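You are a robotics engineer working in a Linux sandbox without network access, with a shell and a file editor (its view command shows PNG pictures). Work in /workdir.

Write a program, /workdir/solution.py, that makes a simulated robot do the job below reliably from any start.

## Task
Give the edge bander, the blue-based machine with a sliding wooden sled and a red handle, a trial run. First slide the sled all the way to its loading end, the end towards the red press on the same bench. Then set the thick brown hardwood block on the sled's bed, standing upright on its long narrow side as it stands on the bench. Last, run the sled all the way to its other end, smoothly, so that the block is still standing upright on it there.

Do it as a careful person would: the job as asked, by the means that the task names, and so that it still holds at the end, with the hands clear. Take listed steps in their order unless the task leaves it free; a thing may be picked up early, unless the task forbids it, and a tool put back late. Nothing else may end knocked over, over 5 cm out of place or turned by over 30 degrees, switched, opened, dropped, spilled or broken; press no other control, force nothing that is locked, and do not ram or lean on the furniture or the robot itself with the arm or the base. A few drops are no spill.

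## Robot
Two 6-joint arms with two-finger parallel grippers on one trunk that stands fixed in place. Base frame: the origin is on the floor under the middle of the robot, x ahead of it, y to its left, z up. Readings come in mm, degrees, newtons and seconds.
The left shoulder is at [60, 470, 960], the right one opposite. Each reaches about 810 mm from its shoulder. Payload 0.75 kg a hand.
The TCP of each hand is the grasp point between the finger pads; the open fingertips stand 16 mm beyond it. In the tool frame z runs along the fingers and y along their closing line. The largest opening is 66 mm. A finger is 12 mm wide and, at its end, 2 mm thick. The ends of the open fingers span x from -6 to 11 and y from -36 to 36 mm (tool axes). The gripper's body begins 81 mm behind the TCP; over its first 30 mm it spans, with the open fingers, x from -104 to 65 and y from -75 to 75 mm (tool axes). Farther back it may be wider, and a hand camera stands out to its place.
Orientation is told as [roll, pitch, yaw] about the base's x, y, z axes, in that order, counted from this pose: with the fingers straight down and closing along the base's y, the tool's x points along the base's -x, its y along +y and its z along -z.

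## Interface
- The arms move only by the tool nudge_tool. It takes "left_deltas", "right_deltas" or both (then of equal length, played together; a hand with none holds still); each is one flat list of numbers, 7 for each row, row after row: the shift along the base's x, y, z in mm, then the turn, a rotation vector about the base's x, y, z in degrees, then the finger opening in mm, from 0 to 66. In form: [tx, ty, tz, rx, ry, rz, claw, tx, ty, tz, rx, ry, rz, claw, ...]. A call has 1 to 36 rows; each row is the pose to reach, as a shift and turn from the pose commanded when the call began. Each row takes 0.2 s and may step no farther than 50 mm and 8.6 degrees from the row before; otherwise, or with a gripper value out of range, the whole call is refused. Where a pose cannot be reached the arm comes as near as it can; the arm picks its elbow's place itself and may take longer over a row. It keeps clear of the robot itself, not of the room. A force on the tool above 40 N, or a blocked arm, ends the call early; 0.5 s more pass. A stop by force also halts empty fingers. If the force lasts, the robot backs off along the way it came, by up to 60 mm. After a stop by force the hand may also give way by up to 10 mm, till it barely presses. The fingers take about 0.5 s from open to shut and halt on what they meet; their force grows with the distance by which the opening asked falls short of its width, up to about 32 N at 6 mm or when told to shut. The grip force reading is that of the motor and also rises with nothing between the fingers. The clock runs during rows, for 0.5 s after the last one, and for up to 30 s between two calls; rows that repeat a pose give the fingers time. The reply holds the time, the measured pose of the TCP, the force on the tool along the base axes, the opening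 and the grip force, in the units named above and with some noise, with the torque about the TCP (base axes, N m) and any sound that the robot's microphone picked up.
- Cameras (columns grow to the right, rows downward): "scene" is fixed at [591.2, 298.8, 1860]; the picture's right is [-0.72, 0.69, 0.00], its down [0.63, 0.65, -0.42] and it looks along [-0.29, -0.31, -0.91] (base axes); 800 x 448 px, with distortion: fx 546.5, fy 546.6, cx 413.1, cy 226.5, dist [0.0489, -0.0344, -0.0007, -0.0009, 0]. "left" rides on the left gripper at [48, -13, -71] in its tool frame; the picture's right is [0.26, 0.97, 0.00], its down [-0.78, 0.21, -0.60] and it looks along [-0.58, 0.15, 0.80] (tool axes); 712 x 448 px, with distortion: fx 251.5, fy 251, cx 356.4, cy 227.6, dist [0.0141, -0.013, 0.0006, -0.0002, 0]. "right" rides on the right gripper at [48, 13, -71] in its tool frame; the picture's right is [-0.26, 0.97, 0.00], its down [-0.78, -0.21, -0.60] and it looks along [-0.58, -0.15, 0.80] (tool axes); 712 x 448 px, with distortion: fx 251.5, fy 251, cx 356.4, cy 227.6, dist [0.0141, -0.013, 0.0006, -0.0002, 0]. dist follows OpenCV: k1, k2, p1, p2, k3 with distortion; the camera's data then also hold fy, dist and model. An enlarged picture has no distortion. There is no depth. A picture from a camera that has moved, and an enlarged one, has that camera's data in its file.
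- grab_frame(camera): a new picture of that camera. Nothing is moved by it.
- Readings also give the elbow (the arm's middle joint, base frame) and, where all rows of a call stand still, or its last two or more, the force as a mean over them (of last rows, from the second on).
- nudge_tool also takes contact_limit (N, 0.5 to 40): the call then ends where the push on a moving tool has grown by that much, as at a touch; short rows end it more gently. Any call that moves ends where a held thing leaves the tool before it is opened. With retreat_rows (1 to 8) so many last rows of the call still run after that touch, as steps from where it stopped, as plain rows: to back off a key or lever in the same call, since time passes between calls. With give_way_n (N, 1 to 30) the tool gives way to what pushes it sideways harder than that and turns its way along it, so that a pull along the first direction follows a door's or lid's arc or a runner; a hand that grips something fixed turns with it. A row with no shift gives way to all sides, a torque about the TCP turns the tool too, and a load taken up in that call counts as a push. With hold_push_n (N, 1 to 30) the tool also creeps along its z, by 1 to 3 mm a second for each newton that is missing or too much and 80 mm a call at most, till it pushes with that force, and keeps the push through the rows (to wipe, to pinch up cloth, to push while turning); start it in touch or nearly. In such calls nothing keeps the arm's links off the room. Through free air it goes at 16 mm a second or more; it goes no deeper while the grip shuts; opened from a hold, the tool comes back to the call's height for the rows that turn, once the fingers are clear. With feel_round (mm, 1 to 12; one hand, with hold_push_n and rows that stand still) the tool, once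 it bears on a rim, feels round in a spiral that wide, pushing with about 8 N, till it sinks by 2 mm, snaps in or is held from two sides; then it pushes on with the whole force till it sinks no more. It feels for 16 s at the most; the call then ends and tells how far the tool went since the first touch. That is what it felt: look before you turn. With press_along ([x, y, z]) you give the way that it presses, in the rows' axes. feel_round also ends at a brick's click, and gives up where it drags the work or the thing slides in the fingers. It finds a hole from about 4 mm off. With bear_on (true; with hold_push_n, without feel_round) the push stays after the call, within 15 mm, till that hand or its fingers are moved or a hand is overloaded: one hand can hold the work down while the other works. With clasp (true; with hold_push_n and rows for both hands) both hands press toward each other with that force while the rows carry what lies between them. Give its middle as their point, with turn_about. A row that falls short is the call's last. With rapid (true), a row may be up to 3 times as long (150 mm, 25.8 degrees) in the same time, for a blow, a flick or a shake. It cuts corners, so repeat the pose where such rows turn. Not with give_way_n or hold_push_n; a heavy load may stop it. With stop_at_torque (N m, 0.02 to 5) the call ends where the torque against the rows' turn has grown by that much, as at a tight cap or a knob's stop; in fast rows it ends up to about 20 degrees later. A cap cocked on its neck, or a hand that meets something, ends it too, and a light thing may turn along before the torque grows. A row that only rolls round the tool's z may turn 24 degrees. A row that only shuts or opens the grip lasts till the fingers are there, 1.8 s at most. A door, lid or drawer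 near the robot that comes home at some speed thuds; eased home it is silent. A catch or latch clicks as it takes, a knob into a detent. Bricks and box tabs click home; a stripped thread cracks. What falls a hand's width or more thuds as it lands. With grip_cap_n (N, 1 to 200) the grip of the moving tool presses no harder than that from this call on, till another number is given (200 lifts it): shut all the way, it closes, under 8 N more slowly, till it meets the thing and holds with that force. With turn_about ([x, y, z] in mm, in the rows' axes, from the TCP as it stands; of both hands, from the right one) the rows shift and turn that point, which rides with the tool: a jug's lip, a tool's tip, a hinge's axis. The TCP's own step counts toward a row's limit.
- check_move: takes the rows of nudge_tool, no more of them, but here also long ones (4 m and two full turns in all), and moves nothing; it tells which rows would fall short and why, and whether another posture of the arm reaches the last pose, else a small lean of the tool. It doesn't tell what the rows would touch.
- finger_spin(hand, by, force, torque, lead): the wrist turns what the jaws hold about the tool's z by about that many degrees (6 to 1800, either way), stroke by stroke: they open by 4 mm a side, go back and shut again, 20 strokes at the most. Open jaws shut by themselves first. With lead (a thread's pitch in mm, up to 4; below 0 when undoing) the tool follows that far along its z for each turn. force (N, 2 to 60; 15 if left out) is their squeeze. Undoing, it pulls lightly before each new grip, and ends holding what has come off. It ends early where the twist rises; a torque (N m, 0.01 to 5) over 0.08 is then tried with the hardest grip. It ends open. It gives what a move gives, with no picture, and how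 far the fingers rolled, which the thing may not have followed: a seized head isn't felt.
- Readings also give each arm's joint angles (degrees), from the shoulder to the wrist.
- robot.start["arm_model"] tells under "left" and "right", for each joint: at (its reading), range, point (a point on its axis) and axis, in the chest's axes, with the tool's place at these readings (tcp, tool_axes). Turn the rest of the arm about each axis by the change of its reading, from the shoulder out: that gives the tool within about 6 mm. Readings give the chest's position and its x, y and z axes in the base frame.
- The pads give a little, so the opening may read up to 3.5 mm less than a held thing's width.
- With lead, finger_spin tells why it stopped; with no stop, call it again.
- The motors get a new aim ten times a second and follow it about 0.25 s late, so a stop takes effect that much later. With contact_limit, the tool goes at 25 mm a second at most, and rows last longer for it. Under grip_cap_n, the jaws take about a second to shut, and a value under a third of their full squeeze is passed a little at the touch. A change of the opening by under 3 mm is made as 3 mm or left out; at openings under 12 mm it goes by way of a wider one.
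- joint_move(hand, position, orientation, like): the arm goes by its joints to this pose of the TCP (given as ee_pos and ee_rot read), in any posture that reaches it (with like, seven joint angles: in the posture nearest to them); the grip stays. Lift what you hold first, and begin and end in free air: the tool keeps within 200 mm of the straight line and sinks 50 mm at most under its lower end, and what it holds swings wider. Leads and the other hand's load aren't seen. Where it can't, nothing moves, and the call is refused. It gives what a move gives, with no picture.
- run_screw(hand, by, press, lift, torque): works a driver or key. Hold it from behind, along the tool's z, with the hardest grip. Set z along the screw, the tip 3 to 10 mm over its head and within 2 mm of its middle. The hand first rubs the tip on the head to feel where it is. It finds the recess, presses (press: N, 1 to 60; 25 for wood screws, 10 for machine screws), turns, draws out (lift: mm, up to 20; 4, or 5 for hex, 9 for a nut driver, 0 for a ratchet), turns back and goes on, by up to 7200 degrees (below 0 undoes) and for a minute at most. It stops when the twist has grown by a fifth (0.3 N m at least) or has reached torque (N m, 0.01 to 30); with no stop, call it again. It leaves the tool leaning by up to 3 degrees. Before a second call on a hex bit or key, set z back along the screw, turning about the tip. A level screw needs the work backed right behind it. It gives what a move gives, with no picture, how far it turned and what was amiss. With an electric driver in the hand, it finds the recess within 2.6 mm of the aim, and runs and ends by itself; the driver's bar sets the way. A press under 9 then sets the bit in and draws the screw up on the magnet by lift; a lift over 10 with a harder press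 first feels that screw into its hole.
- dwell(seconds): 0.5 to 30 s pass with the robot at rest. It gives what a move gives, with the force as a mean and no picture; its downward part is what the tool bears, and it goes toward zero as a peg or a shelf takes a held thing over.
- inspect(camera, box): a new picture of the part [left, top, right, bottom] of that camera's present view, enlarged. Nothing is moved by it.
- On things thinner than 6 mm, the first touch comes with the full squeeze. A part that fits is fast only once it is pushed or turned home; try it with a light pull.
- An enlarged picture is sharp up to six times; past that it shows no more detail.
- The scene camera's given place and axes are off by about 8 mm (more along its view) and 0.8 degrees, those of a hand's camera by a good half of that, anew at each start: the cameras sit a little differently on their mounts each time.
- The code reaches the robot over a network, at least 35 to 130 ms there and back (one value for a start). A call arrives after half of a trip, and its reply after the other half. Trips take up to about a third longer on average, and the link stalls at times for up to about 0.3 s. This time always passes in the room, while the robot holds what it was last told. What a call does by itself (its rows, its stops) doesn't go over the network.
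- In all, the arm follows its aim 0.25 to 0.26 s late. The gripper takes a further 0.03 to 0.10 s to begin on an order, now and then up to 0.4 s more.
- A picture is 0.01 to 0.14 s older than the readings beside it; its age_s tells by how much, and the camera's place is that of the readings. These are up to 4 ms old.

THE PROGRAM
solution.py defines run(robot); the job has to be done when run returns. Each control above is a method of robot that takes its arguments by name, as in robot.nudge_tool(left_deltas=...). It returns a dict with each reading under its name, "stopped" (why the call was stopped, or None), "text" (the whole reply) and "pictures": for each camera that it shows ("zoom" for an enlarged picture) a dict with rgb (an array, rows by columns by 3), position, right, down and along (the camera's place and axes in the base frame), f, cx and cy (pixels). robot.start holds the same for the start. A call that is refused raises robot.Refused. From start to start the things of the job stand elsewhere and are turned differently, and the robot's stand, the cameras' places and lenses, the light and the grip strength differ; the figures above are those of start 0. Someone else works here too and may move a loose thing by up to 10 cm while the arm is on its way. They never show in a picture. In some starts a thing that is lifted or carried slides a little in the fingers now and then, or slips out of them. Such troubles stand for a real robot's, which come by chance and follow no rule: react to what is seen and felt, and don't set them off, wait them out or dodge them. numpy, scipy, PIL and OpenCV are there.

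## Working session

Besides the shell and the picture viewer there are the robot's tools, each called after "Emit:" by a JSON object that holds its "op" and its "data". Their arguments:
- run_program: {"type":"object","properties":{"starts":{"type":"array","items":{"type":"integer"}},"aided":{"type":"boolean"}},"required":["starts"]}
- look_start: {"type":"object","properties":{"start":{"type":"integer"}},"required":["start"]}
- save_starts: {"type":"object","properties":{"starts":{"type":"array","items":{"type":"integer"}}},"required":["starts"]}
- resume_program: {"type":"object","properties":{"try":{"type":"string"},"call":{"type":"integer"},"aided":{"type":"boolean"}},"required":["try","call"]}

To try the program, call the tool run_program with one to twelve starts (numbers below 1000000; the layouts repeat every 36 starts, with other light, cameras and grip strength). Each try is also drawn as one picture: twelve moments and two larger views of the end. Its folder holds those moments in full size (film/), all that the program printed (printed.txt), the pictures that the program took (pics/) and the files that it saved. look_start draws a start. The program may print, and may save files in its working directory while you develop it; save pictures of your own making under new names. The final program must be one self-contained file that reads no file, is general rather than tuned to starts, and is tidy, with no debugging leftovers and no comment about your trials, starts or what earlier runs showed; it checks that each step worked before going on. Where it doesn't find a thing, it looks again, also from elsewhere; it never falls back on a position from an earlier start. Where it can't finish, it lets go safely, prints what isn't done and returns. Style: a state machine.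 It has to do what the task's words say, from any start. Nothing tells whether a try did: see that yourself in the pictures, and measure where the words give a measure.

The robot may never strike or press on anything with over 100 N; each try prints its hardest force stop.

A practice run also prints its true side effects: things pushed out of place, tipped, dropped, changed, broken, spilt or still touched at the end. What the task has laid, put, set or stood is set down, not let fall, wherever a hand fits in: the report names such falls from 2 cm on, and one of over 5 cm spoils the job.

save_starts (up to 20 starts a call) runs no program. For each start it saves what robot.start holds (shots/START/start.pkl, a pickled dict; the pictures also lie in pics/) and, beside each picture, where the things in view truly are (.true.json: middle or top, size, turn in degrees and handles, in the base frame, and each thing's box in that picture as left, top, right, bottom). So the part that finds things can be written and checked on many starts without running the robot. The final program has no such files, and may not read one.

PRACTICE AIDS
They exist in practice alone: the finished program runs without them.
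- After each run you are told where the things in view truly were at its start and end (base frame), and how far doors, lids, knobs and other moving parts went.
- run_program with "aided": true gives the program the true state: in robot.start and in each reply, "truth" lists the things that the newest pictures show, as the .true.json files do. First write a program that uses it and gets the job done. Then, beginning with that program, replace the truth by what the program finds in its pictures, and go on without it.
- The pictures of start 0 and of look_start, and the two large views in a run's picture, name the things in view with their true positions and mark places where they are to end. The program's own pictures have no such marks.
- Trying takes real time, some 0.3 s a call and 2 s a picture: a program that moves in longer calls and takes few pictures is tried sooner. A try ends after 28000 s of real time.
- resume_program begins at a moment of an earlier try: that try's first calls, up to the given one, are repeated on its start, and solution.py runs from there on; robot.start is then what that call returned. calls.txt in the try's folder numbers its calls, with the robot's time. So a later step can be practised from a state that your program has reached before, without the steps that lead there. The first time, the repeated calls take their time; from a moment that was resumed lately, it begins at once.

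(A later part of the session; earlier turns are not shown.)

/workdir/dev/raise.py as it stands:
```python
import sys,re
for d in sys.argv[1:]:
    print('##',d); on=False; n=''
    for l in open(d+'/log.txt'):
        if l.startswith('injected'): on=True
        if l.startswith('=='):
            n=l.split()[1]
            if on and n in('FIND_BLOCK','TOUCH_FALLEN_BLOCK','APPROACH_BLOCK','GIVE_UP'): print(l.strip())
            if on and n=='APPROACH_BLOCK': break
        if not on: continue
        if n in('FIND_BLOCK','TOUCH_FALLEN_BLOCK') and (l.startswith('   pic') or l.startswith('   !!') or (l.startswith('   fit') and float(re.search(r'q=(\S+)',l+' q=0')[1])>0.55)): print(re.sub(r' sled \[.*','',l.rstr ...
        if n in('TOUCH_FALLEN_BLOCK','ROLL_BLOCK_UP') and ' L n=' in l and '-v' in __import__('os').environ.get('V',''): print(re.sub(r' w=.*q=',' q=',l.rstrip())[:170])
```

Emit:
{"op": "run_program", "data": {"starts": [6,18,28,1,21,34], "aided": true}}

```text
start 6: the program ran to its end; ended at 164 s after 57 calls; force stops 1, the hardest at 40 N; side effects: bander sled was not taken as far as it goes; picture: runs/035_start6/film.png
truly, at the start (base frame, mm): bander sled middle [546.0, -127.0, 909.0], slid to 120.0 (shut 0.0, open 280.0); hardwood block middle [458.0, 280.0, 892.0], turned 92.0 degrees; bander sled bed top [574.0, -133.0, 910.0], turned -90.0 degrees; teak moulding piece middle [434.0, -620.0, 864.0], turned -90.0 degrees
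truly, at the end (base frame, mm): bander sled middle [546.0, -7.0, 909.0], slid to 0.0 (shut 0.0, open 280.0); hardwood block middle [436.0, 280.0, 892.0], turned 90.0 degrees; bander sled bed top [574.0, -13.0, 910.0], turned -90.0 degrees; glue roller middle [650.0, -162.0, 936.0], turned to -0.0 degrees (shut 0.0, open 360.0); glue roller arm middle [672.0, -162.0, 967.0], slid to -0.0 (shut 0.0, open 30.0); press heater switch middle [522.0, 505.0, 915.0], turned to -24.0 degrees (shut -24.0, open 24.0); bander heater switch middle [672.0, -318.0, 955.0], turned to -24.0 degrees (shut -24.0, open 24.0); glue heat dial middle [672.0, -395.0, 950.0], turned to -0.0 degrees (shut 0.0, open 120.0); glue brush middle [404.0, 720.0, 858.0], turned -90.0 degrees
truly, parts that move: bander sled slides from 0 (shut) to 280 (open) mm: 120 at the start, -0 to 120.3 on the way, 0 at the end; glue heat dial turns from 0 (shut) to 120 (open) degrees: -0 at the start, -0 to -0 on the way, -0 at the end; bander heater switch turns from -24 (shut) to 24 (open) degrees: -24 at the start, -24 to -24 on the way, -24 at the end; glue roller turns from 0 (shut) to 360 (open) degrees: -0 at the start, -0 to -0 on the way, -0 at the end; glue roller arm slides from 0 (shut) to 30 (open) mm: -0 at the start, -0 to -0 on the way, -0 at the end; press heater switch turns from -24 (shut) to 24 (open) degrees: -24 at the start, -24 to -24 on the way, -24 at the end; press wheel turns from 0 (shut) to 1080 (open) degrees: 0 at the start, 0 to 0 on the way, 0 at the end; press platen slides from 0 (shut) to 60 (open) mm: 0 at the start, 0 to 0 on the way, 0 at the end
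   !! t=31 stopped in row 4 (right hand): the force on the tool passed its limit at 40 N (the readings are fro
injected topple, room 23
standing again
Not done: the block does not stand on the sled's bed; the sled has not been run to its other end with the bloc

start 18: the program ran to its end; ended at 159 s after 58 calls; force stops 0; side effects: bander sled was not taken as far as it goes; picture: runs/035_start18/film.png
truly, at the start (base frame, mm): bander sled middle [496.0, -177.0, 909.0], slid to 120.0 (shut 0.0, open 280.0); hardwood block middle [436.0, 246.0, 892.0], turned -96.0 degrees; bander sled bed top [524.0, -183.0, 910.0], turned -90.0 degrees; glue roller middle [600.0, -212.0, 936.0], turned to -0.0 degrees (shut 0.0, open 360.0); glue roller arm middle [622.0, -212.0, 967.0], slid to -0.0 (shut 0.0, open 30.0); bander heater switch middle [622.0, -368.0, 955.0], turned to -24.0 degrees (shut -24.0, open 24.0); glue heat dial middle [622.0, -445.0, 950.0], turned to -0.0 degrees (shut 0.0, open 120.0)
truly, at the end (base frame, mm): bander sled middle [496.0, -57.0, 909.0], slid to 0.0 (shut 0.0, open 280.0); hardwood block middle [420.0, 249.0, 892.0], turned -95.0 degrees; bander sled bed top [524.0, -63.0, 910.0], turned -90.0 degrees; glue roller middle [600.0, -212.0, 936.0], turned to -0.0 degrees (shut 0.0, open 360.0); glue roller arm middle [622.0, -212.0, 967.0], slid to -0.0 (shut 0.0, open 30.0); press heater switch middle [472.0, 455.0, 915.0], turned to -24.0 degrees (shut -24.0, open 24.0); bander heater switch middle [622.0, -368.0, 955.0], turned to -24.0 degrees (shut -24.0, open 24.0); glue brush middle [354.0, 670.0, 858.0], turned -90.0 degrees; press wheel middle [620.0, 670.0, 1115.0], turned to 0.0 degrees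 (shut 0.0, open 1080.0); press platen middle [604.0, 670.0, 970.0], slid to 0.0 (shut 0.0, open 60.0)
truly, parts that move: bander sled slides from 0 (shut) to 280 (open) mm: 120 at the start, -0 to 120 on the way, 0 at the end; glue roller turns from 0 (shut) to 360 (open) degrees: -0 at the start, -0 to -0 on the way, -0 at the end; glue roller arm slides from 0 (shut) to 30 (open) mm: -0 at the start, -0 to -0 on the way, -0 at the end; bander heater switch turns from -24 (shut) to 24 (open) degrees: -24 at the start, -24 to -24 on the way, -24 at the end; glue heat dial turns from 0 (shut) to 120 (open) degrees: -0 at the start, -0 to -0 on the way, -0 at the end; press heater switch turns from -24 (shut) to 24 (open) degrees: -24 at the start, -24 to -24 on the way, -24 at the end; press wheel turns from 0 (shut) to 1080 (open) degrees: 0 at the start, 0 to 0 on the way, 0 at the end; press platen slides from 0 (shut) to 60 (open) mm: 0 at the start, 0 to 0 on the way, 0 at the end
injected topple, room 40
standing again
Not done: the block does not stand on the sled's bed; the sled has not been run to its other end with the bloc

start 28: the program ran to its end; ended at 325 s after 122 calls; force stops 1, the hardest at 40 N; side effects: vice block tipped; bander sled was not taken as far as it goes; picture: runs/035_start28/film.png
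truly, at the start (base frame, mm): bander sled middle [496.0, -76.0, 909.0], slid to 120.0 (shut 0.0, open 280.0); hardwood block middle [423.0, 299.0, 892.0], turned 151.0 degrees; bander sled bed top [524.0, -83.0, 910.0], turned -90.0 degrees; glue roller middle [600.0, -112.0, 936.0], turned to -0.0 degrees (shut 0.0, open 360.0); glue roller arm middle [622.0, -112.0, 967.0], slid to -0.0 (shut 0.0, open 30.0); bander heater switch middle [622.0, -268.0, 955.0], turned to -24.0 degrees (shut -24.0, open 24.0); glue heat dial middle [622.0, -345.0, 950.0], turned to -0.0 degrees (shut 0.0, open 120.0)
truly, at the end (base frame, mm): bander sled middle [496.0, 44.0, 909.0], slid to 0.0 (shut 0.0, open 280.0); hardwood block middle [463.0, 415.0, 870.0], turned 157.0 degrees; bander sled bed top [524.0, 37.0, 910.0], turned -90.0 degrees; press heater switch middle [472.0, 555.0, 915.0], turned to -24.0 degrees (shut -24.0, open 24.0); teak moulding piece middle [384.0, -570.0, 864.0], turned -90.0 degrees; glue heat dial middle [622.0, -345.0, 950.0], turned to -0.0 degrees (shut 0.0, open 120.0); bander heater switch middle [622.0, -268.0, 955.0], turned to -24.0 degrees (shut -24.0, open 24.0)
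truly, parts that move: bander sled slides from 0 (shut) to 280 (open) mm: 120 at the start, -0 to 120.2 on the way, 0 at the end; glue roller turns from 0 (shut) to 360 (open) degrees: -0 at the start, -0 to -0 on the way, -0 at the end; glue roller arm slides from 0 (shut) to 30 (open) mm: -0 at the start, -0 to -0 on the way, -0 at the end; bander heater switch turns from -24 (shut) to 24 (open) degrees: -24 at the start, -24 to -24 on the way, -24 at the end; glue heat dial turns from 0 (shut) to 120 (open) degrees: -0 at the start, -0 to -0 on the way, -0 at the end; press heater switch turns from -24 (shut) to 24 (open) degrees: -24 at the start, -24 to -24 on the way, -24 at the end; press platen slides from 0 (shut) to 60 (open) mm: 0 at the start, 0 to 0 on the way, 0 at the end
   !! t=30 stopped in row 3 (right hand): the force on the tool passed its limit at 40 N (the readings are fro
injected topple, room 40
injected topple, room 40
Not done: the block does not stand on the sled's bed; the sled has not been run to its other end with the bloc

start 1: the program ran to its end; ended at 251 s after 85 calls; force stops 0; side effects: bander sled was not taken as far as it goes; picture: runs/035_start1/film.png
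truly, at the start (base frame, mm): bander sled middle [496.0, -126.0, 909.0], slid to 120.0 (shut 0.0, open 280.0); hardwood block middle [320.0, 386.0, 892.0], turned 96.0 degrees; bander sled bed top [524.0, -133.0, 910.0], turned -90.0 degrees; teak moulding piece middle [384.0, -620.0, 864.0], turned -90.0 degrees; plywood core middle [472.0, 330.0, 859.0], turned -90.0 degrees
truly, at the end (base frame, mm): bander sled middle [496.0, -6.0, 909.0], slid to 0.0 (shut 0.0, open 280.0); hardwood block middle [343.0, 403.0, 892.0], turned 97.0 degrees; bander sled bed top [524.0, -13.0, 910.0], turned -90.0 degrees; glue roller middle [600.0, -162.0, 936.0], turned to -0.0 degrees (shut 0.0, open 360.0); glue roller arm middle [622.0, -162.0, 967.0], slid to -0.0 (shut 0.0, open 30.0); press heater switch middle [472.0, 505.0, 915.0], turned to -24.0 degrees (shut -24.0, open 24.0); bander heater switch middle [622.0, -318.0, 955.0], turned to -24.0 degrees (shut -24.0, open 24.0); plywood core middle [474.0, 329.0, 859.0], turned -90.0 degrees; glue heat dial middle [622.0, -395.0, 950.0], turned to -0.0 degrees (shut 0.0, open 120.0); glue brush middle [354.0, 720.0, 858.0], turned -90.0 degrees
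truly, parts that move: bander sled slides from 0 (shut) to 280 (open) mm: 120 at the start, -0 to 120.1 on the way, 0 at the end; glue roller turns from 0 (shut) to 360 (open) degrees: -0 at the start, -0 to -0 on the way, -0 at the end; glue roller arm slides from 0 (shut) to 30 (open) mm: -0 at the start, -0 to -0 on the way, -0 at the end; bander heater switch turns from -24 (shut) to 24 (open) degrees: -24 at the start, -24 to -24 on the way, -24 at the end; glue heat dial turns from 0 (shut) to 120 (open) degrees: -0 at the start, -0 to -0 on the way, -0 at the end; press heater switch turns from -24 (shut) to 24 (open) degrees: -24 at the start, -24 to -24 on the way, -24 at the end; press platen slides from 0 (shut) to 60 (open) mm: 0 at the start, 0 to 0 on the way, 0 at the end; press wheel turns from 0 (shut) to 1080 (open) degrees: 0 at the start, 0 to 0 on the way, 0 at the end
injected topple, room 40
standing again
Not done: the block does not stand on the sled's bed; the sled has not been run to its other end with the bloc

start 21: the program ran to its end; ended at 193 s after 64 calls; force stops 0; side effects: vice block tipped; bander sled was not taken as far as it goes; picture: runs/035_start21/film.png
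truly, at the start (base frame, mm): bander sled middle [546.0, -126.0, 909.0], slid to 120.0 (shut 0.0, open 280.0); hardwood block middle [426.0, 357.0, 892.0], turned -59.0 degrees; bander sled bed top [574.0, -133.0, 910.0], turned -90.0 degrees; teak moulding piece middle [434.0, -620.0, 864.0], turned -90.0 degrees; disc sander start button middle [545.0, -1067.0, 926.0], slid to -0.0 (shut 0.0, open 4.0)
truly, at the end (base frame, mm): bander sled middle [546.0, -6.0, 909.0], slid to 0.0 (shut 0.0, open 280.0); hardwood block middle [430.0, 355.0, 870.0], turned -56.0 degrees; bander sled bed top [574.0, -13.0, 910.0], turned -90.0 degrees; glue roller middle [650.0, -162.0, 936.0], turned to -0.0 degrees (shut 0.0, open 360.0); glue roller arm middle [672.0, -162.0, 967.0], slid to -0.0 (shut 0.0, open 30.0); press heater switch middle [522.0, 505.0, 915.0], turned to -24.0 degrees (shut -24.0, open 24.0); bander heater switch middle [672.0, -318.0, 955.0], turned to -24.0 degrees (shut -24.0, open 24.0); glue heat dial middle [672.0, -395.0, 950.0], turned to -0.0 degrees (shut 0.0, open 120.0); glue brush middle [404.0, 720.0, 858.0], turned -90.0 degrees
truly, parts that move: bander sled slides from 0 (shut) to 280 (open) mm: 120 at the start, -0 to 120.2 on the way, 0 at the end; disc sander start button slides from 0 (shut) to 4 (open) mm: -0 at the start, -0 to -0 on the way, -0 at the end; glue heat dial turns from 0 (shut) to 120 (open) degrees: -0 at the start, -0 to -0 on the way, -0 at the end; bander heater switch turns from -24 (shut) to 24 (open) degrees: -24 at the start, -24 to -24 on the way, -24 at the end; glue roller turns from 0 (shut) to 360 (open) degrees: -0 at the start, -0 to -0 on the way, -0 at the end; glue roller arm slides from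 0 (shut) to 30 (open) mm: -0 at the start, -0 to -0 on the way, -0 at the end; press heater switch turns from -24 (shut) to 24 (open) degrees: -24 at the start, -24 to -24 on the way, -24 at the end; press platen slides from 0 (shut) to 60 (open) mm: 0 at the start, 0 to 0 on the way, 0 at the end
injected topple, room 37
injected topple, room 22
injected topple, room 25
standing again
Not done: the block does not stand on the sled's bed; the sled has not been run to its other end with the bloc

start 34: the program ran to its end; ended at 157 s after 58 calls; force stops 0; side effects: bander sled was not taken as far as it goes; picture: runs/035_start34/film.png
truly, at the start (base frame, mm): bander sled middle [496.0, -177.0, 909.0], slid to 120.0 (shut 0.0, open 280.0); hardwood block middle [405.0, 206.0, 892.0], turned -148.0 degrees; bander sled bed top [524.0, -183.0, 910.0], turned -90.0 degrees; bander heater switch middle [622.0, -368.0, 955.0], turned to -24.0 degrees (shut -24.0, open 24.0); glue roller middle [600.0, -212.0, 936.0], turned to -0.0 degrees (shut 0.0, open 360.0); glue roller arm middle [622.0, -212.0, 967.0], slid to -0.0 (shut 0.0, open 30.0); glue heat dial middle [622.0, -445.0, 950.0], turned to -0.0 degrees (shut 0.0, open 120.0); teak moulding piece middle [384.0, -670.0, 864.0], turned -90.0 degrees
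truly, at the end (base frame, mm): bander sled middle [496.0, -57.0, 909.0], slid to 0.0 (shut 0.0, open 280.0); hardwood block middle [396.0, 226.0, 892.0], turned -152.0 degrees; bander sled bed top [524.0, -63.0, 910.0], turned -90.0 degrees; glue roller middle [600.0, -212.0, 936.0], turned to -0.0 degrees (shut 0.0, open 360.0); glue roller arm middle [622.0, -212.0, 967.0], slid to -0.0 (shut 0.0, open 30.0); press heater switch middle [472.0, 455.0, 915.0], turned to -24.0 degrees (shut -24.0, open 24.0); bander heater switch middle [622.0, -368.0, 955.0], turned to -24.0 degrees (shut -24.0, open 24.0); glue brush middle [354.0, 670.0, 858.0], turned -90.0 degrees; glue heat dial middle [622.0, -445.0, 950.0], turned to -0.0 degrees (shut 0.0, open 120.0); press platen middle [604.0, 670.0, 970.0], slid to 0.0 (shut 0.0, open 60.0)
truly, parts that move: bander sled slides from 0 (shut) to 280 (open) mm: 120 at the start, -0 to 120.4 on the way, 0 at the end; bander heater switch turns from -24 (shut) to 24 (open) degrees: -24 at the start, -24 to -24 on the way, -24 at the end; glue roller turns from 0 (shut) to 360 (open) degrees: -0 at the start, -0 to -0 on the way, -0 at the end; glue roller arm slides from 0 (shut) to 30 (open) mm: -0 at the start, -0 to -0 on the way, -0 at the end; glue heat dial turns from 0 (shut) to 120 (open) degrees: -0 at the start, -0 to -0 on the way, -0 at the end; press heater switch turns from -24 (shut) to 24 (open) degrees: -24 at the start, -24 to -24 on the way, -24 at the end; press wheel turns from 0 (shut) to 1080 (open) degrees: 0 at the start, 0 to 0 on the way, 0 at the end; press platen slides from 0 (shut) to 60 (open) mm: 0 at the start, 0 to 0 on the way, 0 at the end
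injected topple, room 11
standing again
Not done: the block does not stand on the sled's bed; the sled has not been run to its other end with the bloc
```

```bash
cd /workdir && ls && wc -l src/*.py && cat build.sh && cat src/p5_job.py
```

```text
build.sh
dev
pics
runs
shots
solution.py
src
src_010
src_016
start0
  127 src/p1_head.py
  388 src/p2_vision.py
  192 src/p3_arm.py
  182 src/p4_plan.py
  483 src/p5_job.py
 1372 total
#!/bin/bash
cd /workdir
python3 - "$1" <<'P'
import glob,sys
s='\n\n\n'.join(open(f).read().strip('\n') for f in sorted(glob.glob('src/p*.py')))+'\n'
if sys.argv[1]=='debug': s+=open('dev/debug.py').read()
open('solution.py','w').write(s)
compile(s,'solution.py','exec')
P

# ---------------------------------------------------------------- the job

class State(Enum):
    FIND_MACHINE = auto()
    MEASURE_SLED = auto()
    FIND_PRESS = auto()
    GRIP_HANDLE = auto()
    SLIDE_SLED = auto()
    RELEASE_HANDLE = auto()
    WATCH_BED = auto()
    CHECK_BED = auto()
    FIND_BLOCK = auto()
    APPROACH_BLOCK = auto()
    ALIGN_FINGERS = auto()
    GRIP_BLOCK = auto()
    LIFT_BLOCK = auto()
    CARRY_BLOCK = auto()
    LINE_UP_BLOCK = auto()
    SET_BLOCK = auto()
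    PUT_BLOCK_BACK = auto()
    RELEASE_BLOCK = auto()
    TOUCH_FALLEN_BLOCK = auto()
    ROLL_BLOCK_UP = auto()
    CHECK_RESULT = auto()
    GIVE_UP = auto()
    DONE = auto()


MOST_VISITS, MOST_REGRIPS = 12, 3
FOUND, FOLLOWED = 0.68, 0.5
HANDLE_OPENING = 42.0
STEPS = ("the sled has not been slid to its loading end", "the block does not stand on the sled's bed",
         "the sled has not been run to its other end with the block standing on it")


class Job:
    """Each state is the method of its name, and returns the next state."""

    def __init__(self, robot):
        self.robot = robot
        readings = dict(robot.start)
        self.left, self.right = Arm(robot, "left", readings), Arm(robot, "right", readings)
        self.shop = Workshop(self.left.chest)
        self.steps_done = 0
        self.press_side = None
        self.scene_eye = None
        self.stalled = False
        self.misses = self.slides = 0
        self.search = self.transfer = None
        self.stood = self.roll = None
        self.hold = self.grip_view = None
        self.way_back = []
        self.load = None

    def run(self):
        state, visits = State.FIND_MACHINE, Counter()
        while state is not State.DONE:
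            visits[state] += 1
            if visits[state] > MOST_VISITS:
                state = State.GIVE_UP
            try:
                state = getattr(self, state.name.lower())()
            except self.robot.Refused as refusal:
                print("A call was refused:", refusal)
                state = State.DONE if state is State.GIVE_UP else State.GIVE_UP
        print("Not done: " + "; ".join(STEPS[self.steps_done:]) + "." if self.steps_done < len(STEPS) else "Done.")

    # ------------------------------------------------------------ moving and looking

    def travel(self, arm, goal):
        stops = self.shop.route(arm, goal)
        return bool(stops) and arm.glide(stops)

    def park(self, arm):
        side = np.sign(arm.joints.shoulder[1])
        return self.travel(arm, Pose(arm.joints.shoulder + [210, -side * 40, 170], leaning(180, 0)))

    def aim_camera(self, arm, target, side, rise, distance):
        """Brings a hand's camera to that side of the target, leaning the hand as reach and room allow."""
        for lean in np.array([0, 10, -10, 20]) + 66 - rise:
            goal = arm.viewpoint(target, side, rise, distance, lean)
            if arm.joints.reserve(goal) > REACH_RESERVE and self.travel(arm, goal):
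                return True
        return False

    def scene(self):
        view = View(self.robot.grab_frame(camera="scene")["pictures"]["scene"])
        view.eye = self.scene_eye or view.eye
        return view

    def sled_end(self, side):
        return self.shop.machine * Pose(ALONG * TRAVEL * min(side, 0))

    # ------------------------------------------------------------ the machine and the press

    def machine_views(self):
        yield self.scene()
        self.park(self.left)
        self.park(self.right)
        yield self.scene()
        for arm, y in ((self.right, -150), (self.left, 150), (self.right, -450), (self.left, 450)):
            if self.travel(arm, self.shop.chest * Pose([330, y, 190], leaning(180, 20))):
                yield arm.look()
                self.park(arm)

    def find_machine(self):
        for view in self.machine_views():
            sled = find_sled(view, self.shop.chest.p[2] + np.arange(-220, 81, 60))
            if merit(sled) > FOUND:
                view.eye = sled.eye
                machine = find_machine(view, sled.pose)
                if machine.quality > 0.4:
                    self.shop.sled, self.shop.machine = sled.pose, machine.pose
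                    return State.MEASURE_SLED
        return State.GIVE_UP

    def measure_sled(self):
        change = self.see_sled(12) if self.hover_at_handle() else None
        if change is None:
            self.park(self.right)
            return State.FIND_MACHINE
        self.shop.machine = self.shop.machine.shifted(change)
        return State.GRIP_HANDLE if self.shop.press else State.FIND_PRESS

    def find_press(self):
        machine = self.shop.machine
        for arm, end, side in ((self.left, 1, 215), (self.left, 1, 245), (self.left, 1, 180), (self.right, -1, 145)):
            beyond = machine.out([110, FOOT_BOXES[0, (end + 1) // 2, 1] + end * 270, BENCH_Z + 75])
            if not self.aim_camera(arm, beyond, side, 38, 300):
                continue
            view = arm.look()
            red = red_on_bench(view, machine, end)
            if len(red) > 100:
                self.press_side = end
                found = find_press(view, machine, red[np.argmin(machine.into(red)[:, :2].sum(1))])
                if merit(found) > FOLLOWED:
                    self.shop.press = Pose([*found.pose.p[:2], machine.p[2] + BENCH_Z], machine.R)
                    return State.GRIP_HANDLE
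        return State.GIVE_UP

    # ------------------------------------------------------------ the sled

    def handle_grasp(self, back):
        """The tool across the handle's bar, leaning away from the machine, and drawn back by so much."""
        return self.shop.sled * Pose([0, -20, 4], turn(-20 * ALONG) @ leaning(270, 0)) * Pose(-UP * back)

    def see_sled(self, doubt):
        """Updates the sled's place from the right hand's camera; how far that moved it, or None."""
        view = self.right.look()
        if self.load:
            view = view.without(self.shop.sled * self.load, BLOCK_BOX)
        found = fit(view, sled_outline, self.shop.sled, eye_turn=3.5, shift=doubt)
        if merit(found) < FOLLOWED:
            return None
        change, self.shop.sled = found.pose.p - self.shop.sled.p, found.pose
        return change

    def hover_at_handle(self):
        self.right.opening = HANDLE_OPENING
        goal = self.handle_grasp(115)
        return self.right.pose.apart(goal)[0] < 20 or self.travel(self.right, goal)

    def grip_handle(self):
        arm, self.stalled = self.right, False
        if not self.hover_at_handle() or not arm.glide([arm.with_lag(self.handle_grasp(55))], 60) or self.see_sled(5) is None:
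            return State.RELEASE_HANDLE
        if not arm.glide([arm.with_lag(self.handle_grasp(0))], 60) or not arm.settle(self.handle_grasp(0), within=6):
            return State.RELEASE_HANDLE
        return State.SLIDE_SLED if 6 < arm.set_fingers(0) < 18 else State.RELEASE_HANDLE

    def slide_sled(self):
        arm, shop = self.right, self.shop
        side = self.press_side if self.steps_done == 0 else -self.press_side
        way, start = side * shop.machine.R[:, 1], arm.pose.p
        distance = (self.sled_end(side).p - shop.sled.p) @ way
        if distance > 8:
            arm.glide([arm.aim.shifted(way * (distance - 4))], 48)
        self.stalled = arm.creep(way, 30)
        shop.sled = shop.sled.shifted(way * ((arm.pose.p - start) @ way))
        shop.block = shop.sled * self.load if self.load else shop.block
        return State.RELEASE_HANDLE

    def release_handle(self):
        arm, shop = self.right, self.shop
        arm.set_fingers(HANDLE_OPENING)
        arm.glide([arm.aim * Pose(-UP * 115)], 90)
        if self.see_sled((3, 10, 3)) is None:
            return State.FIND_MACHINE
        side = self.press_side if self.steps_done == 0 else -self.press_side
        short = side * shop.sled.into(self.sled_end(side).p)[1]
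        if not self.stalled or short > 10:
            return State.GRIP_HANDLE
        if self.steps_done:
            return State.CHECK_RESULT
        shop.machine = shop.machine.shifted(shop.sled.p - self.sled_end(side).p)
        self.steps_done = 1
        return State.WATCH_BED

    def watch_bed(self):
        """Sets the right hand's camera beside the bed, and trues the scene camera on the sled."""
        self.aim_at_bed()
        found = fit(self.scene(), sled_outline, self.shop.sled, eye_shift=8, eye_turn=0.8)
        if merit(found) > FOLLOWED:
            self.scene_eye = found.eye
        return State.CHECK_BED

    def aim_at_bed(self):
        self.right.opening = OPEN
        return self.aim_camera(self.right, self.shop.sled.out([100, 10, 60]), 219, 32, 270)

    def bed_views(self, block):
        """The pictures that show the sled in its place, with their cameras trued on it."""
        for look, doubts in ((self.right.look, dict(eye_turn=3.5, eye_shift=3)), (self.scene, dict(eye_shift=3, eye_turn=0.3))):
            view = look()
            sled = fit(view.without(block, BLOCK_BOX), sled_outline, self.shop.sled, **doubts)
            if merit(sled) > FOLLOWED:
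                view.eye, view.tool = sled.eye, None
                yield view

    def on_bed(self, block):
        """Whether the block's foot is level with the free part of the bed, and inside it."""
        foot = self.shop.sled.into(block.out(BLOCK_CORNERS[BLOCK_CORNERS[:, 2] < 0]))
        return np.all(box_distance(foot[:, :2], FREE_BED) < 5) and np.all(np.abs(foot[:, 2] - BED_Z) < 14)

    def see_bed(self):
        """Whether the sled is in its place, and the block if that stands upright on or at the bed."""
        usual, sled_seen = self.shop.sled * standing([*BED_PLACES[0][:2], BED_Z + BLOCK[2] / 2], 90), False
        for view in self.bed_views(usual):
            sled_seen, found = True, find_block(view, self.shop.machine, usual.p)
            if merit(found) > FOUND and is_hardwood(view, found.pose):
                return True, found.pose
        return sled_seen, None

    def check_bed(self):
        self.park(self.left)
        sled_seen, self.shop.block = self.see_bed()
        self.search, self.load = self.block_views(), None
        if not sled_seen:
            self.steps_done = 0
            return State.FIND_MACHINE
        if not self.shop.block:
            return State.FIND_BLOCK
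        if not self.on_bed(self.shop.block):
            return State.APPROACH_BLOCK
        self.steps_done, self.load = 2, self.shop.sled.inverse() * self.shop.block
        return State.GRIP_HANDLE

    # ------------------------------------------------------------ taking the block

    def block_views(self):
        for _ in range(2):
            yield self.scene()
            for y, side, rise in ((330, 190, 55), (300, 240, 50), (380, 140, 55), (80, 140, 50), (560, 180, 55)):
                if self.aim_camera(self.left, self.shop.machine.out([30, y, BENCH_Z + 40]), side, rise, 300):
                    yield self.left.look()
            self.park(self.left)

    def find_block(self):
        """Goes on through the viewpoints, so that each new attempt looks from elsewhere."""
        shop = self.shop
        for view in self.search:
            found = find_block(view, shop.machine)
            if merit(found) > FOUND:
                shop.block, self.stood = found.pose, found.pose.p
                return State.APPROACH_BLOCK
            if self.stood is not None:
                near = np.r_[self.stood[:2], shop.machine.p[2] + BENCH_Z + BLOCK[1] / 2]
                found = find_block(view, shop.machine, near, fallen=True)
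                if merit(found) > FOUND and is_hardwood(view, found.pose):
                    shop.block = found.pose
                    return State.TOUCH_FALLEN_BLOCK
        return State.GIVE_UP

    def plan_transfer(self):
        plans = islice(self.shop.plans(self.left, detour=self.misses >= 2), 20)
        return next((way for way, stops in plans if self.left.can_follow(stops)), None)

    def see_block(self, expected, search=False):
        """The block as the left hand's camera shows it, and that camera's true turn from its reading."""
        view = self.left.look()
        found = fit(view, block_outline, expected, eye_turn=(3, 3, 0), **block_doubts(tilt_of(expected) > 45))
        if search and merit(found) < FOUND:
            found = max(found, find_block(view, self.shop.machine, expected.p), key=merit)
        if merit(found) < FOUND - 0.1:
            return None, None
        flipped = found.pose.R[:, 0] @ expected.R[:, 0] < 0
        return found.pose * standing([0, 0, 0], 180 * flipped), found.eye.R @ view.eye.R.T

    def approach_block(self):
        self.transfer = self.plan_transfer()
        if self.transfer is None:
            return State.FIND_BLOCK
        block = self.transfer.block
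        arrived = self.travel(self.left, self.shop.approach(block, self.transfer.grip)[0])
        seen = arrived and self.see_block(block, search=True)[0]
        if not seen:
            self.misses += 1
            return State.FIND_BLOCK
        self.shop.block = Pose([*seen.p[:2], block.p[2]], seen.R)
        mm, degrees = self.shop.block.apart(block)
        if mm > 18 or degrees > 10:
            return State.APPROACH_BLOCK
        self.transfer = self.transfer._replace(block=self.shop.block)
        return State.ALIGN_FINGERS

    def align_fingers(self):
        """Brings the open fingers just over the block, corrects by sight, and lowers them round it."""
        arm, block, bias = self.left, self.transfer.block, np.eye(3)

        def go_to(stage, speed):
            goal = self.shop.approach(block, self.transfer.grip)[stage]
            goal = Pose(goal.p, bias.T @ goal.R)
            return arm.glide([arm.with_lag(goal)], speed) and (stage < 2 or arm.settle(goal, within=6))

        for _ in range(3):
            seen, bias = self.see_block(block) if go_to(1, 100) else (None, None)
            if not seen or seen.apart(self.transfer.block)[0] > 35 or seen.apart(self.transfer.block)[1] > 12:
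                break
            block, change = seen, seen.apart(block)[0]
            if change < 8:
                if not go_to(2, 50):
                    break
                self.hold = block.inverse() * arm.pose
                return State.GRIP_BLOCK
        self.misses += 1
        arm.glide([arm.aim.shifted(UP * 70)], 60)
        return State.FIND_BLOCK

    def holds_block(self):
        return BLOCK[1] - 7 < self.left.reading("width") < BLOCK[1] + 5

    def grip_block(self):
        self.left.set_fingers(0)
        self.hold, self.shop.block = Pose(self.hold.p * [1, 0, 1], self.hold.R), None
        if not self.holds_block():
            return State.RELEASE_BLOCK
        self.misses, self.way_back, self.grip_view = 0, [], self.left.look()
        return State.LIFT_BLOCK

    def has_slid(self):
        """Whether the hand's camera sees past the block where it did not when it was gripped."""
        slid = uncovered(self.grip_view, self.left.look(), self.grip_view.tool * self.hold.inverse()) > 0.25
        self.slides += slid
        return slid and self.slides <= MOST_REGRIPS

    def lift_block(self):
        arm = self.left
        start, rise = arm.pose.p[2], self.transfer.carry[0].p[2] - self.transfer.block.p[2]
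        for height in np.linspace(start, start + rise, 1 + round(rise / CARRY_GAP))[1:]:
            risen = arm.rise_to(height)
            if not self.holds_block():
                return State.RELEASE_BLOCK
            if not risen or self.has_slid():
                return State.PUT_BLOCK_BACK
        return State.CARRY_BLOCK

    # ------------------------------------------------------------ setting the block down

    def carry_block(self):
        arm = self.left
        stops = [arm.pose] + [pose * self.hold for pose in self.transfer.carry[1:]]
        moved = arm.glide([arm.with_lag(stop) for stop in stops[1:]], 110)
        self.way_back = stops[:1 + np.argmin([Path([arm.pose, stop]).length for stop in stops])][::-1]
        if not self.holds_block():
            return State.RELEASE_BLOCK
        return State.LINE_UP_BLOCK if moved else State.PUT_BLOCK_BACK

    def held_block(self):
        """Where the block in the fingers is; over the bed by sight, and None if the sled is gone."""
        block = self.left.pose * self.hold.inverse()
        if not self.on_bed(self.transfer.target):
            return block
        sled_seen = False
        for view in self.bed_views(block):
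            sled_seen = True
            for shift, spin in ((7, 4), (14, (4, 12, 5))):
                found = fit(view, block_outline, block, shift=shift, spin=spin)
                if merit(found) > FOUND - 0.1:
                    self.hold = found.pose.inverse() * self.left.pose
                    return found.pose
        return block if sled_seen else None

    def gap_under(self, block):
        return block.out(BLOCK_CORNERS)[:, 2].min() - self.transfer.target.out(BLOCK_CORNERS)[:, 2].min()

    def line_up_block(self):
        arm, target, block = self.left, self.transfer.target, self.held_block()
        if not block:
            return State.PUT_BLOCK_BACK
        shift, swing = (target.p - block.p) * [1, 1, 0], azimuth(target.R.T @ block.R[:, 0])
        if np.linalg.norm(shift) > 8 or abs(swing) > 5:
            arm.glide([Pose(arm.aim.p + shift + UP * max(0, 35 - self.gap_under(block)), turn(-UP * swing) @ arm.aim.R)], 40)
        return State.SET_BLOCK if self.holds_block() else State.RELEASE_BLOCK

    def set_block(self):
        arm, stalled = self.left, False
        for _ in range(4):
            gap = self.gap_under(self.held_block() or arm.pose * self.hold.inverse())
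            if stalled and gap < 4:
                break
            if gap > 15:
                arm.glide([arm.aim.shifted(-UP * (gap - 10))], 40)
            stalled = arm.creep(-UP, 30)
            if not self.holds_block():
                break
        return State.RELEASE_BLOCK

    def put_block_back(self):
        """Takes the block back the way it came, and feels it down: it may hang lower than it was gripped."""
        arm = self.left
        if self.way_back:
            arm.glide([arm.with_lag(stop) for stop in self.way_back], 110)
        height = (arm.pose * self.hold.inverse()).p[2] - self.transfer.block.p[2]
        if self.holds_block() and arm.glide([arm.aim.shifted(-UP * max(25, height - 45))], 40):
            arm.creep(-UP, 80)
            arm.creep(-UP, 60)
        return State.RELEASE_BLOCK

    def release_block(self):
        arm = self.left
        arm.set_fingers(OPEN)
        back, self.stood = unit(arm.pose.R[:, 0] * [1, 1, 0]), arm.pose.p
        arm.glide([arm.aim.shifted(back * 35 + UP * 80)], 60)
        self.hold = None
        return State.CHECK_BED

    # ------------------------------------------------------------ a block that has fallen over

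    def touch_fallen_block(self):
        """Lying, it is too wide for the fingers. They press on its upper face instead, close to an edge."""
        arm, shop = self.left, self.shop
        edge = rolling_edge(shop.block, self.stood)
        self.roll = shop.roll(arm, edge)
        seen = self.roll and self.travel(arm, edge * self.roll.look) and self.see_block(shop.block)[0]
        if not seen:
            return State.FIND_BLOCK
        shop.block, touch = seen, rolling_edge(seen, self.stood) * self.roll.at(ROLL_FROM, BLOCK[1])
        over = touch.shifted(UP * 15)
        lined_up = arm.glide([arm.with_lag(over)], 60) and arm.settle(over, within=2.5)
        if lined_up and arm.glide([arm.with_lag(touch)], 30) and arm.creep(-UP, 12):
            return State.ROLL_BLOCK_UP
        arm.glide([arm.aim.shifted(UP * 70)], 60)
        return State.FIND_BLOCK

    def roll_block_up(self):
        """The fingertips go round the lower edge till they sink, then down: the block swings up behind them."""
        arm, roll, edge = self.left, self.roll, rolling_edge(self.shop.block, self.stood)
        edge = edge.shifted(UP * (edge.into(arm.pose.out(roll.heel))[2] - BLOCK[1]))
        for count in range(14):
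            x, _, z = edge.into(arm.pose.out(roll.heel))
            if z < BLOCK[1] - 9:
                arm.glide([arm.aim.shifted(edge.R @ [-5, 0, -min(20, z - 4)])], 20)
                break
            axes, step = edge.R @ roll.at(x + 5, z).R, edge.R @ unit([z, 0, -x]) * 5 - UP * 5 * (count == 0)
            goal = Pose(arm.aim.out(roll.heel) + step - axes @ roll.heel, axes)
            if not arm.play([arm.aim.toward(goal, 0.5), goal]):
                break
        arm.glide([arm.aim.shifted(edge.R @ [20, 0, 15]), edge * roll.away], 50)
        return State.CHECK_BED

    # ------------------------------------------------------------ the end

    def check_result(self):
        self.aim_at_bed()
        block = self.see_bed()[1]
        self.steps_done = 3 if block and self.on_bed(block) else 1
        self.park(self.right)
        return State.DONE

    def give_up(self):
        if self.hold and self.holds_block():
            self.put_block_back()
        for arm, opening in ((self.left, OPEN), (self.right, HANDLE_OPENING)):
            if arm.opening < opening:
                arm.set_fingers(opening)
                arm.glide([arm.aim.shifted(UP * 90)], 60)
            self.park(arm)
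        return State.DONE


def run(robot):
    Job(robot).run()
```

```bash
cd /workdir && V=-v python3 dev/raise.py runs/035_start21 | head -120; cat dev/topple.py
```

```text
## runs/035_start21
   pic 10scene TRUE block [441.0, 365.0, 892.0] yaw -57.0 tilt 0
== FIND_BLOCK t=82.0
   pic 13scene TRUE block [441.0, 365.0, 892.0] yaw -57.0 tilt 0
   fit block [<genexpr>] q=0.99 sh=1.00 p=[442.9 359.2 890.2] yaw=122.8 tilt=0.0 d=[-0.3 -0.3 -1.3] eye=[0. 0. 0.]
   fit block [<genexpr>] q=0.99 sh=1.00 p=[442.9 359.2 890.2] yaw=122.8 tilt=0.0 d=[-0.5 -0.4 -1.3] eye=[0. 0. 0.]
   fit block [<genexpr>] q=0.99 sh=1.00 p=[442.9 359.2 890.2] yaw=122.8 tilt=0.0 d=[-0.7 -0.5 -1.3] eye=[0. 0. 0.]
   pic 14scene TRUE block [478.0, 387.0, 892.0] yaw -57.0 tilt 0
== FIND_BLOCK t=118.9
   pic 17scene TRUE block [478.0, 387.0, 892.0] yaw -57.0 tilt 0
   fit block [<genexpr>] q=0.94 sh=1.00 p=[479.9 382.  890.1] yaw=123.4 tilt=0.0 d=[ 0.6 -1.4 -1.5] eye=[0. 0. 0.]
   fit block [<genexpr>] q=0.94 sh=1.00 p=[479.9 382.  890.1] yaw=123.4 tilt=0.0 d=[ 0.4 -1.5 -1.5] eye=[0. 0. 0.]
   fit block [<genexpr>] q=0.94 sh=1.00 p=[479.9 382.  890.1] yaw=123.4 tilt=0.0 d=[ 0.2 -1.7 -1.5] eye=[0. 0. 0.]
   pic 18scene TRUE block [430.0, 355.0, 870.0] yaw -56.0 tilt 90
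== FIND_BLOCK t=151.7
   pic 21scene TRUE block [430.0, 355.0, 870.0] yaw -56.0 tilt 90
   fit block [<genexpr>] q=1.00 sh=1.00 p=[432.3 348.2 867.9] yaw=124.1 tilt=90.5 d=[ 1.1  0.7 -1.1] eye=[0. 0. 0.]
   fit block [<genexpr>] q=1.00 sh=1.00 p=[432.3 348.2 867.9] yaw=124.1 tilt=90.5 d=[ 0.9  0.4 -1.2] eye=[0. 0. 0.]
   fit block [<genexpr>] q=1.00 sh=1.00 p=[432.3 348.2 867.9] yaw=124.1 tilt=90.5 d=[ 0.9  0.6 -1.1] eye=[0. 0. 0.]
== TOUCH_FALLEN_BLOCK t=151.7
== FIND_BLOCK t=151.7
   pic 22left TRUE block [430.0, 355.0, 870.0] yaw -56.0 tilt 90
   fit block [<genexpr>] q=0.66 sh=0.98 p=[439.9 358.  907.9] yaw=123.6 tilt=0.0 d=[ 8.3 -1.6 16.4] eye=[ 1.  -4.4  0. ]
   fit block [<genexpr>] q=0.65 sh=0.98 p=[445.1 347.4 908.2] yaw=123.5 tilt=0.0 d=[ 13.7 -12.1  16.7] eye=[ 1. -4. -0.]
   fit block [<genexpr>] q=0.65 sh=0.98 p=[445.3 347.6 908.2] yaw=123.4 tilt=0.0 d=[ 13.9 -12.1  16.7] eye=[ 1.1 -4.1 -0. ]
   fit block [<genexpr>] q=1.00 sh=0.97 p=[444.7 366.7 872.6] yaw=122.8 tilt=90.4 d=[-4.9 -4.9  3.6] eye=[-0.3 -0.1 -0. ]
   fit block [<genexpr>] q=1.00 sh=0.97 p=[444.7 366.8 872.6] yaw=122.8 tilt=90.5 d=[-4.8 -4.9  3.6] eye=[-0.3 -0.  -0. ]
   fit block [<genexpr>] q=1.00 sh=0.97 p=[444.7 366.7 872.6] yaw=122.8 tilt=90.5 d=[-4.7 -4.8  3.5] eye=[-0.3 -0.   0. ]
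== TOUCH_FALLEN_BLOCK t=174.1
== FIND_BLOCK t=174.1
   pic 23left TRUE block [430.0, 355.0, 870.0] yaw -56.0 tilt 90
   fit block [<genexpr>] q=0.83 sh=0.72 p=[427.4 347.8 892.6] yaw=124.3 tilt=0.0 d=[-4.   0.1  1.1] eye=[-1. -0. -0.]
   fit block [<genexpr>] q=0.83 sh=0.72 p=[427.4 347.8 892.6] yaw=124.3 tilt=0.0 d=[-4.1  0.2  1. ] eye=[-1. -0. -0.]
   fit block [<genexpr>] q=0.83 sh=0.72 p=[427.4 347.7 892.6] yaw=124.3 tilt=0.0 d=[-4.   0.3  1.1] eye=[-1. -0. -0.]


# test injection: instead of the first approach, push the block over
_app = Job.approach_block
def _app2(s):
    if getattr(s, "toppled", False):
        if not STOP_AFTER: return _app(s)
        print("standing again"); s.park(s.left); return State.DONE
    s.toppled = True; a = s.left; b = s.shop.block
    m = s.shop.machine; u = b.R[:, 1]
    def room(sg):
        pts = (b.shifted(u * sg * 62)).out(grid([-80, 0, 80], [-42, 42], [-30]))
        return min(s.shop.distances(pts).min(), m.into(pts)[:, 0].min() + 97 + 25, 40)
    sg = max((1, -1), key=room); w = u * sg
    R = leaning(azimuth(-u * np.sign(u[0] - 0.5 * u[1])), 0)
    g = Pose(b.p - w * 45 + UP * 44, R)
    s.travel(a, g.shifted(UP * 70)); a.glide([g], 60); a.settle(g, 3); a.glide([a.aim.shifted(w * 68)], 60); a.glide([a.aim.shifted(UP * 70)], 80)
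    print("injected topple, room %.0f" % room(sg)); s.park(a); v = s.scene()
    if _D.truth["hardwood block"]["tilt"] < 5: s.toppled = False
    return State.CHECK_BED
Job.approach_block = _app2
STOP_AFTER = True
MOST_VISITS = 7
```

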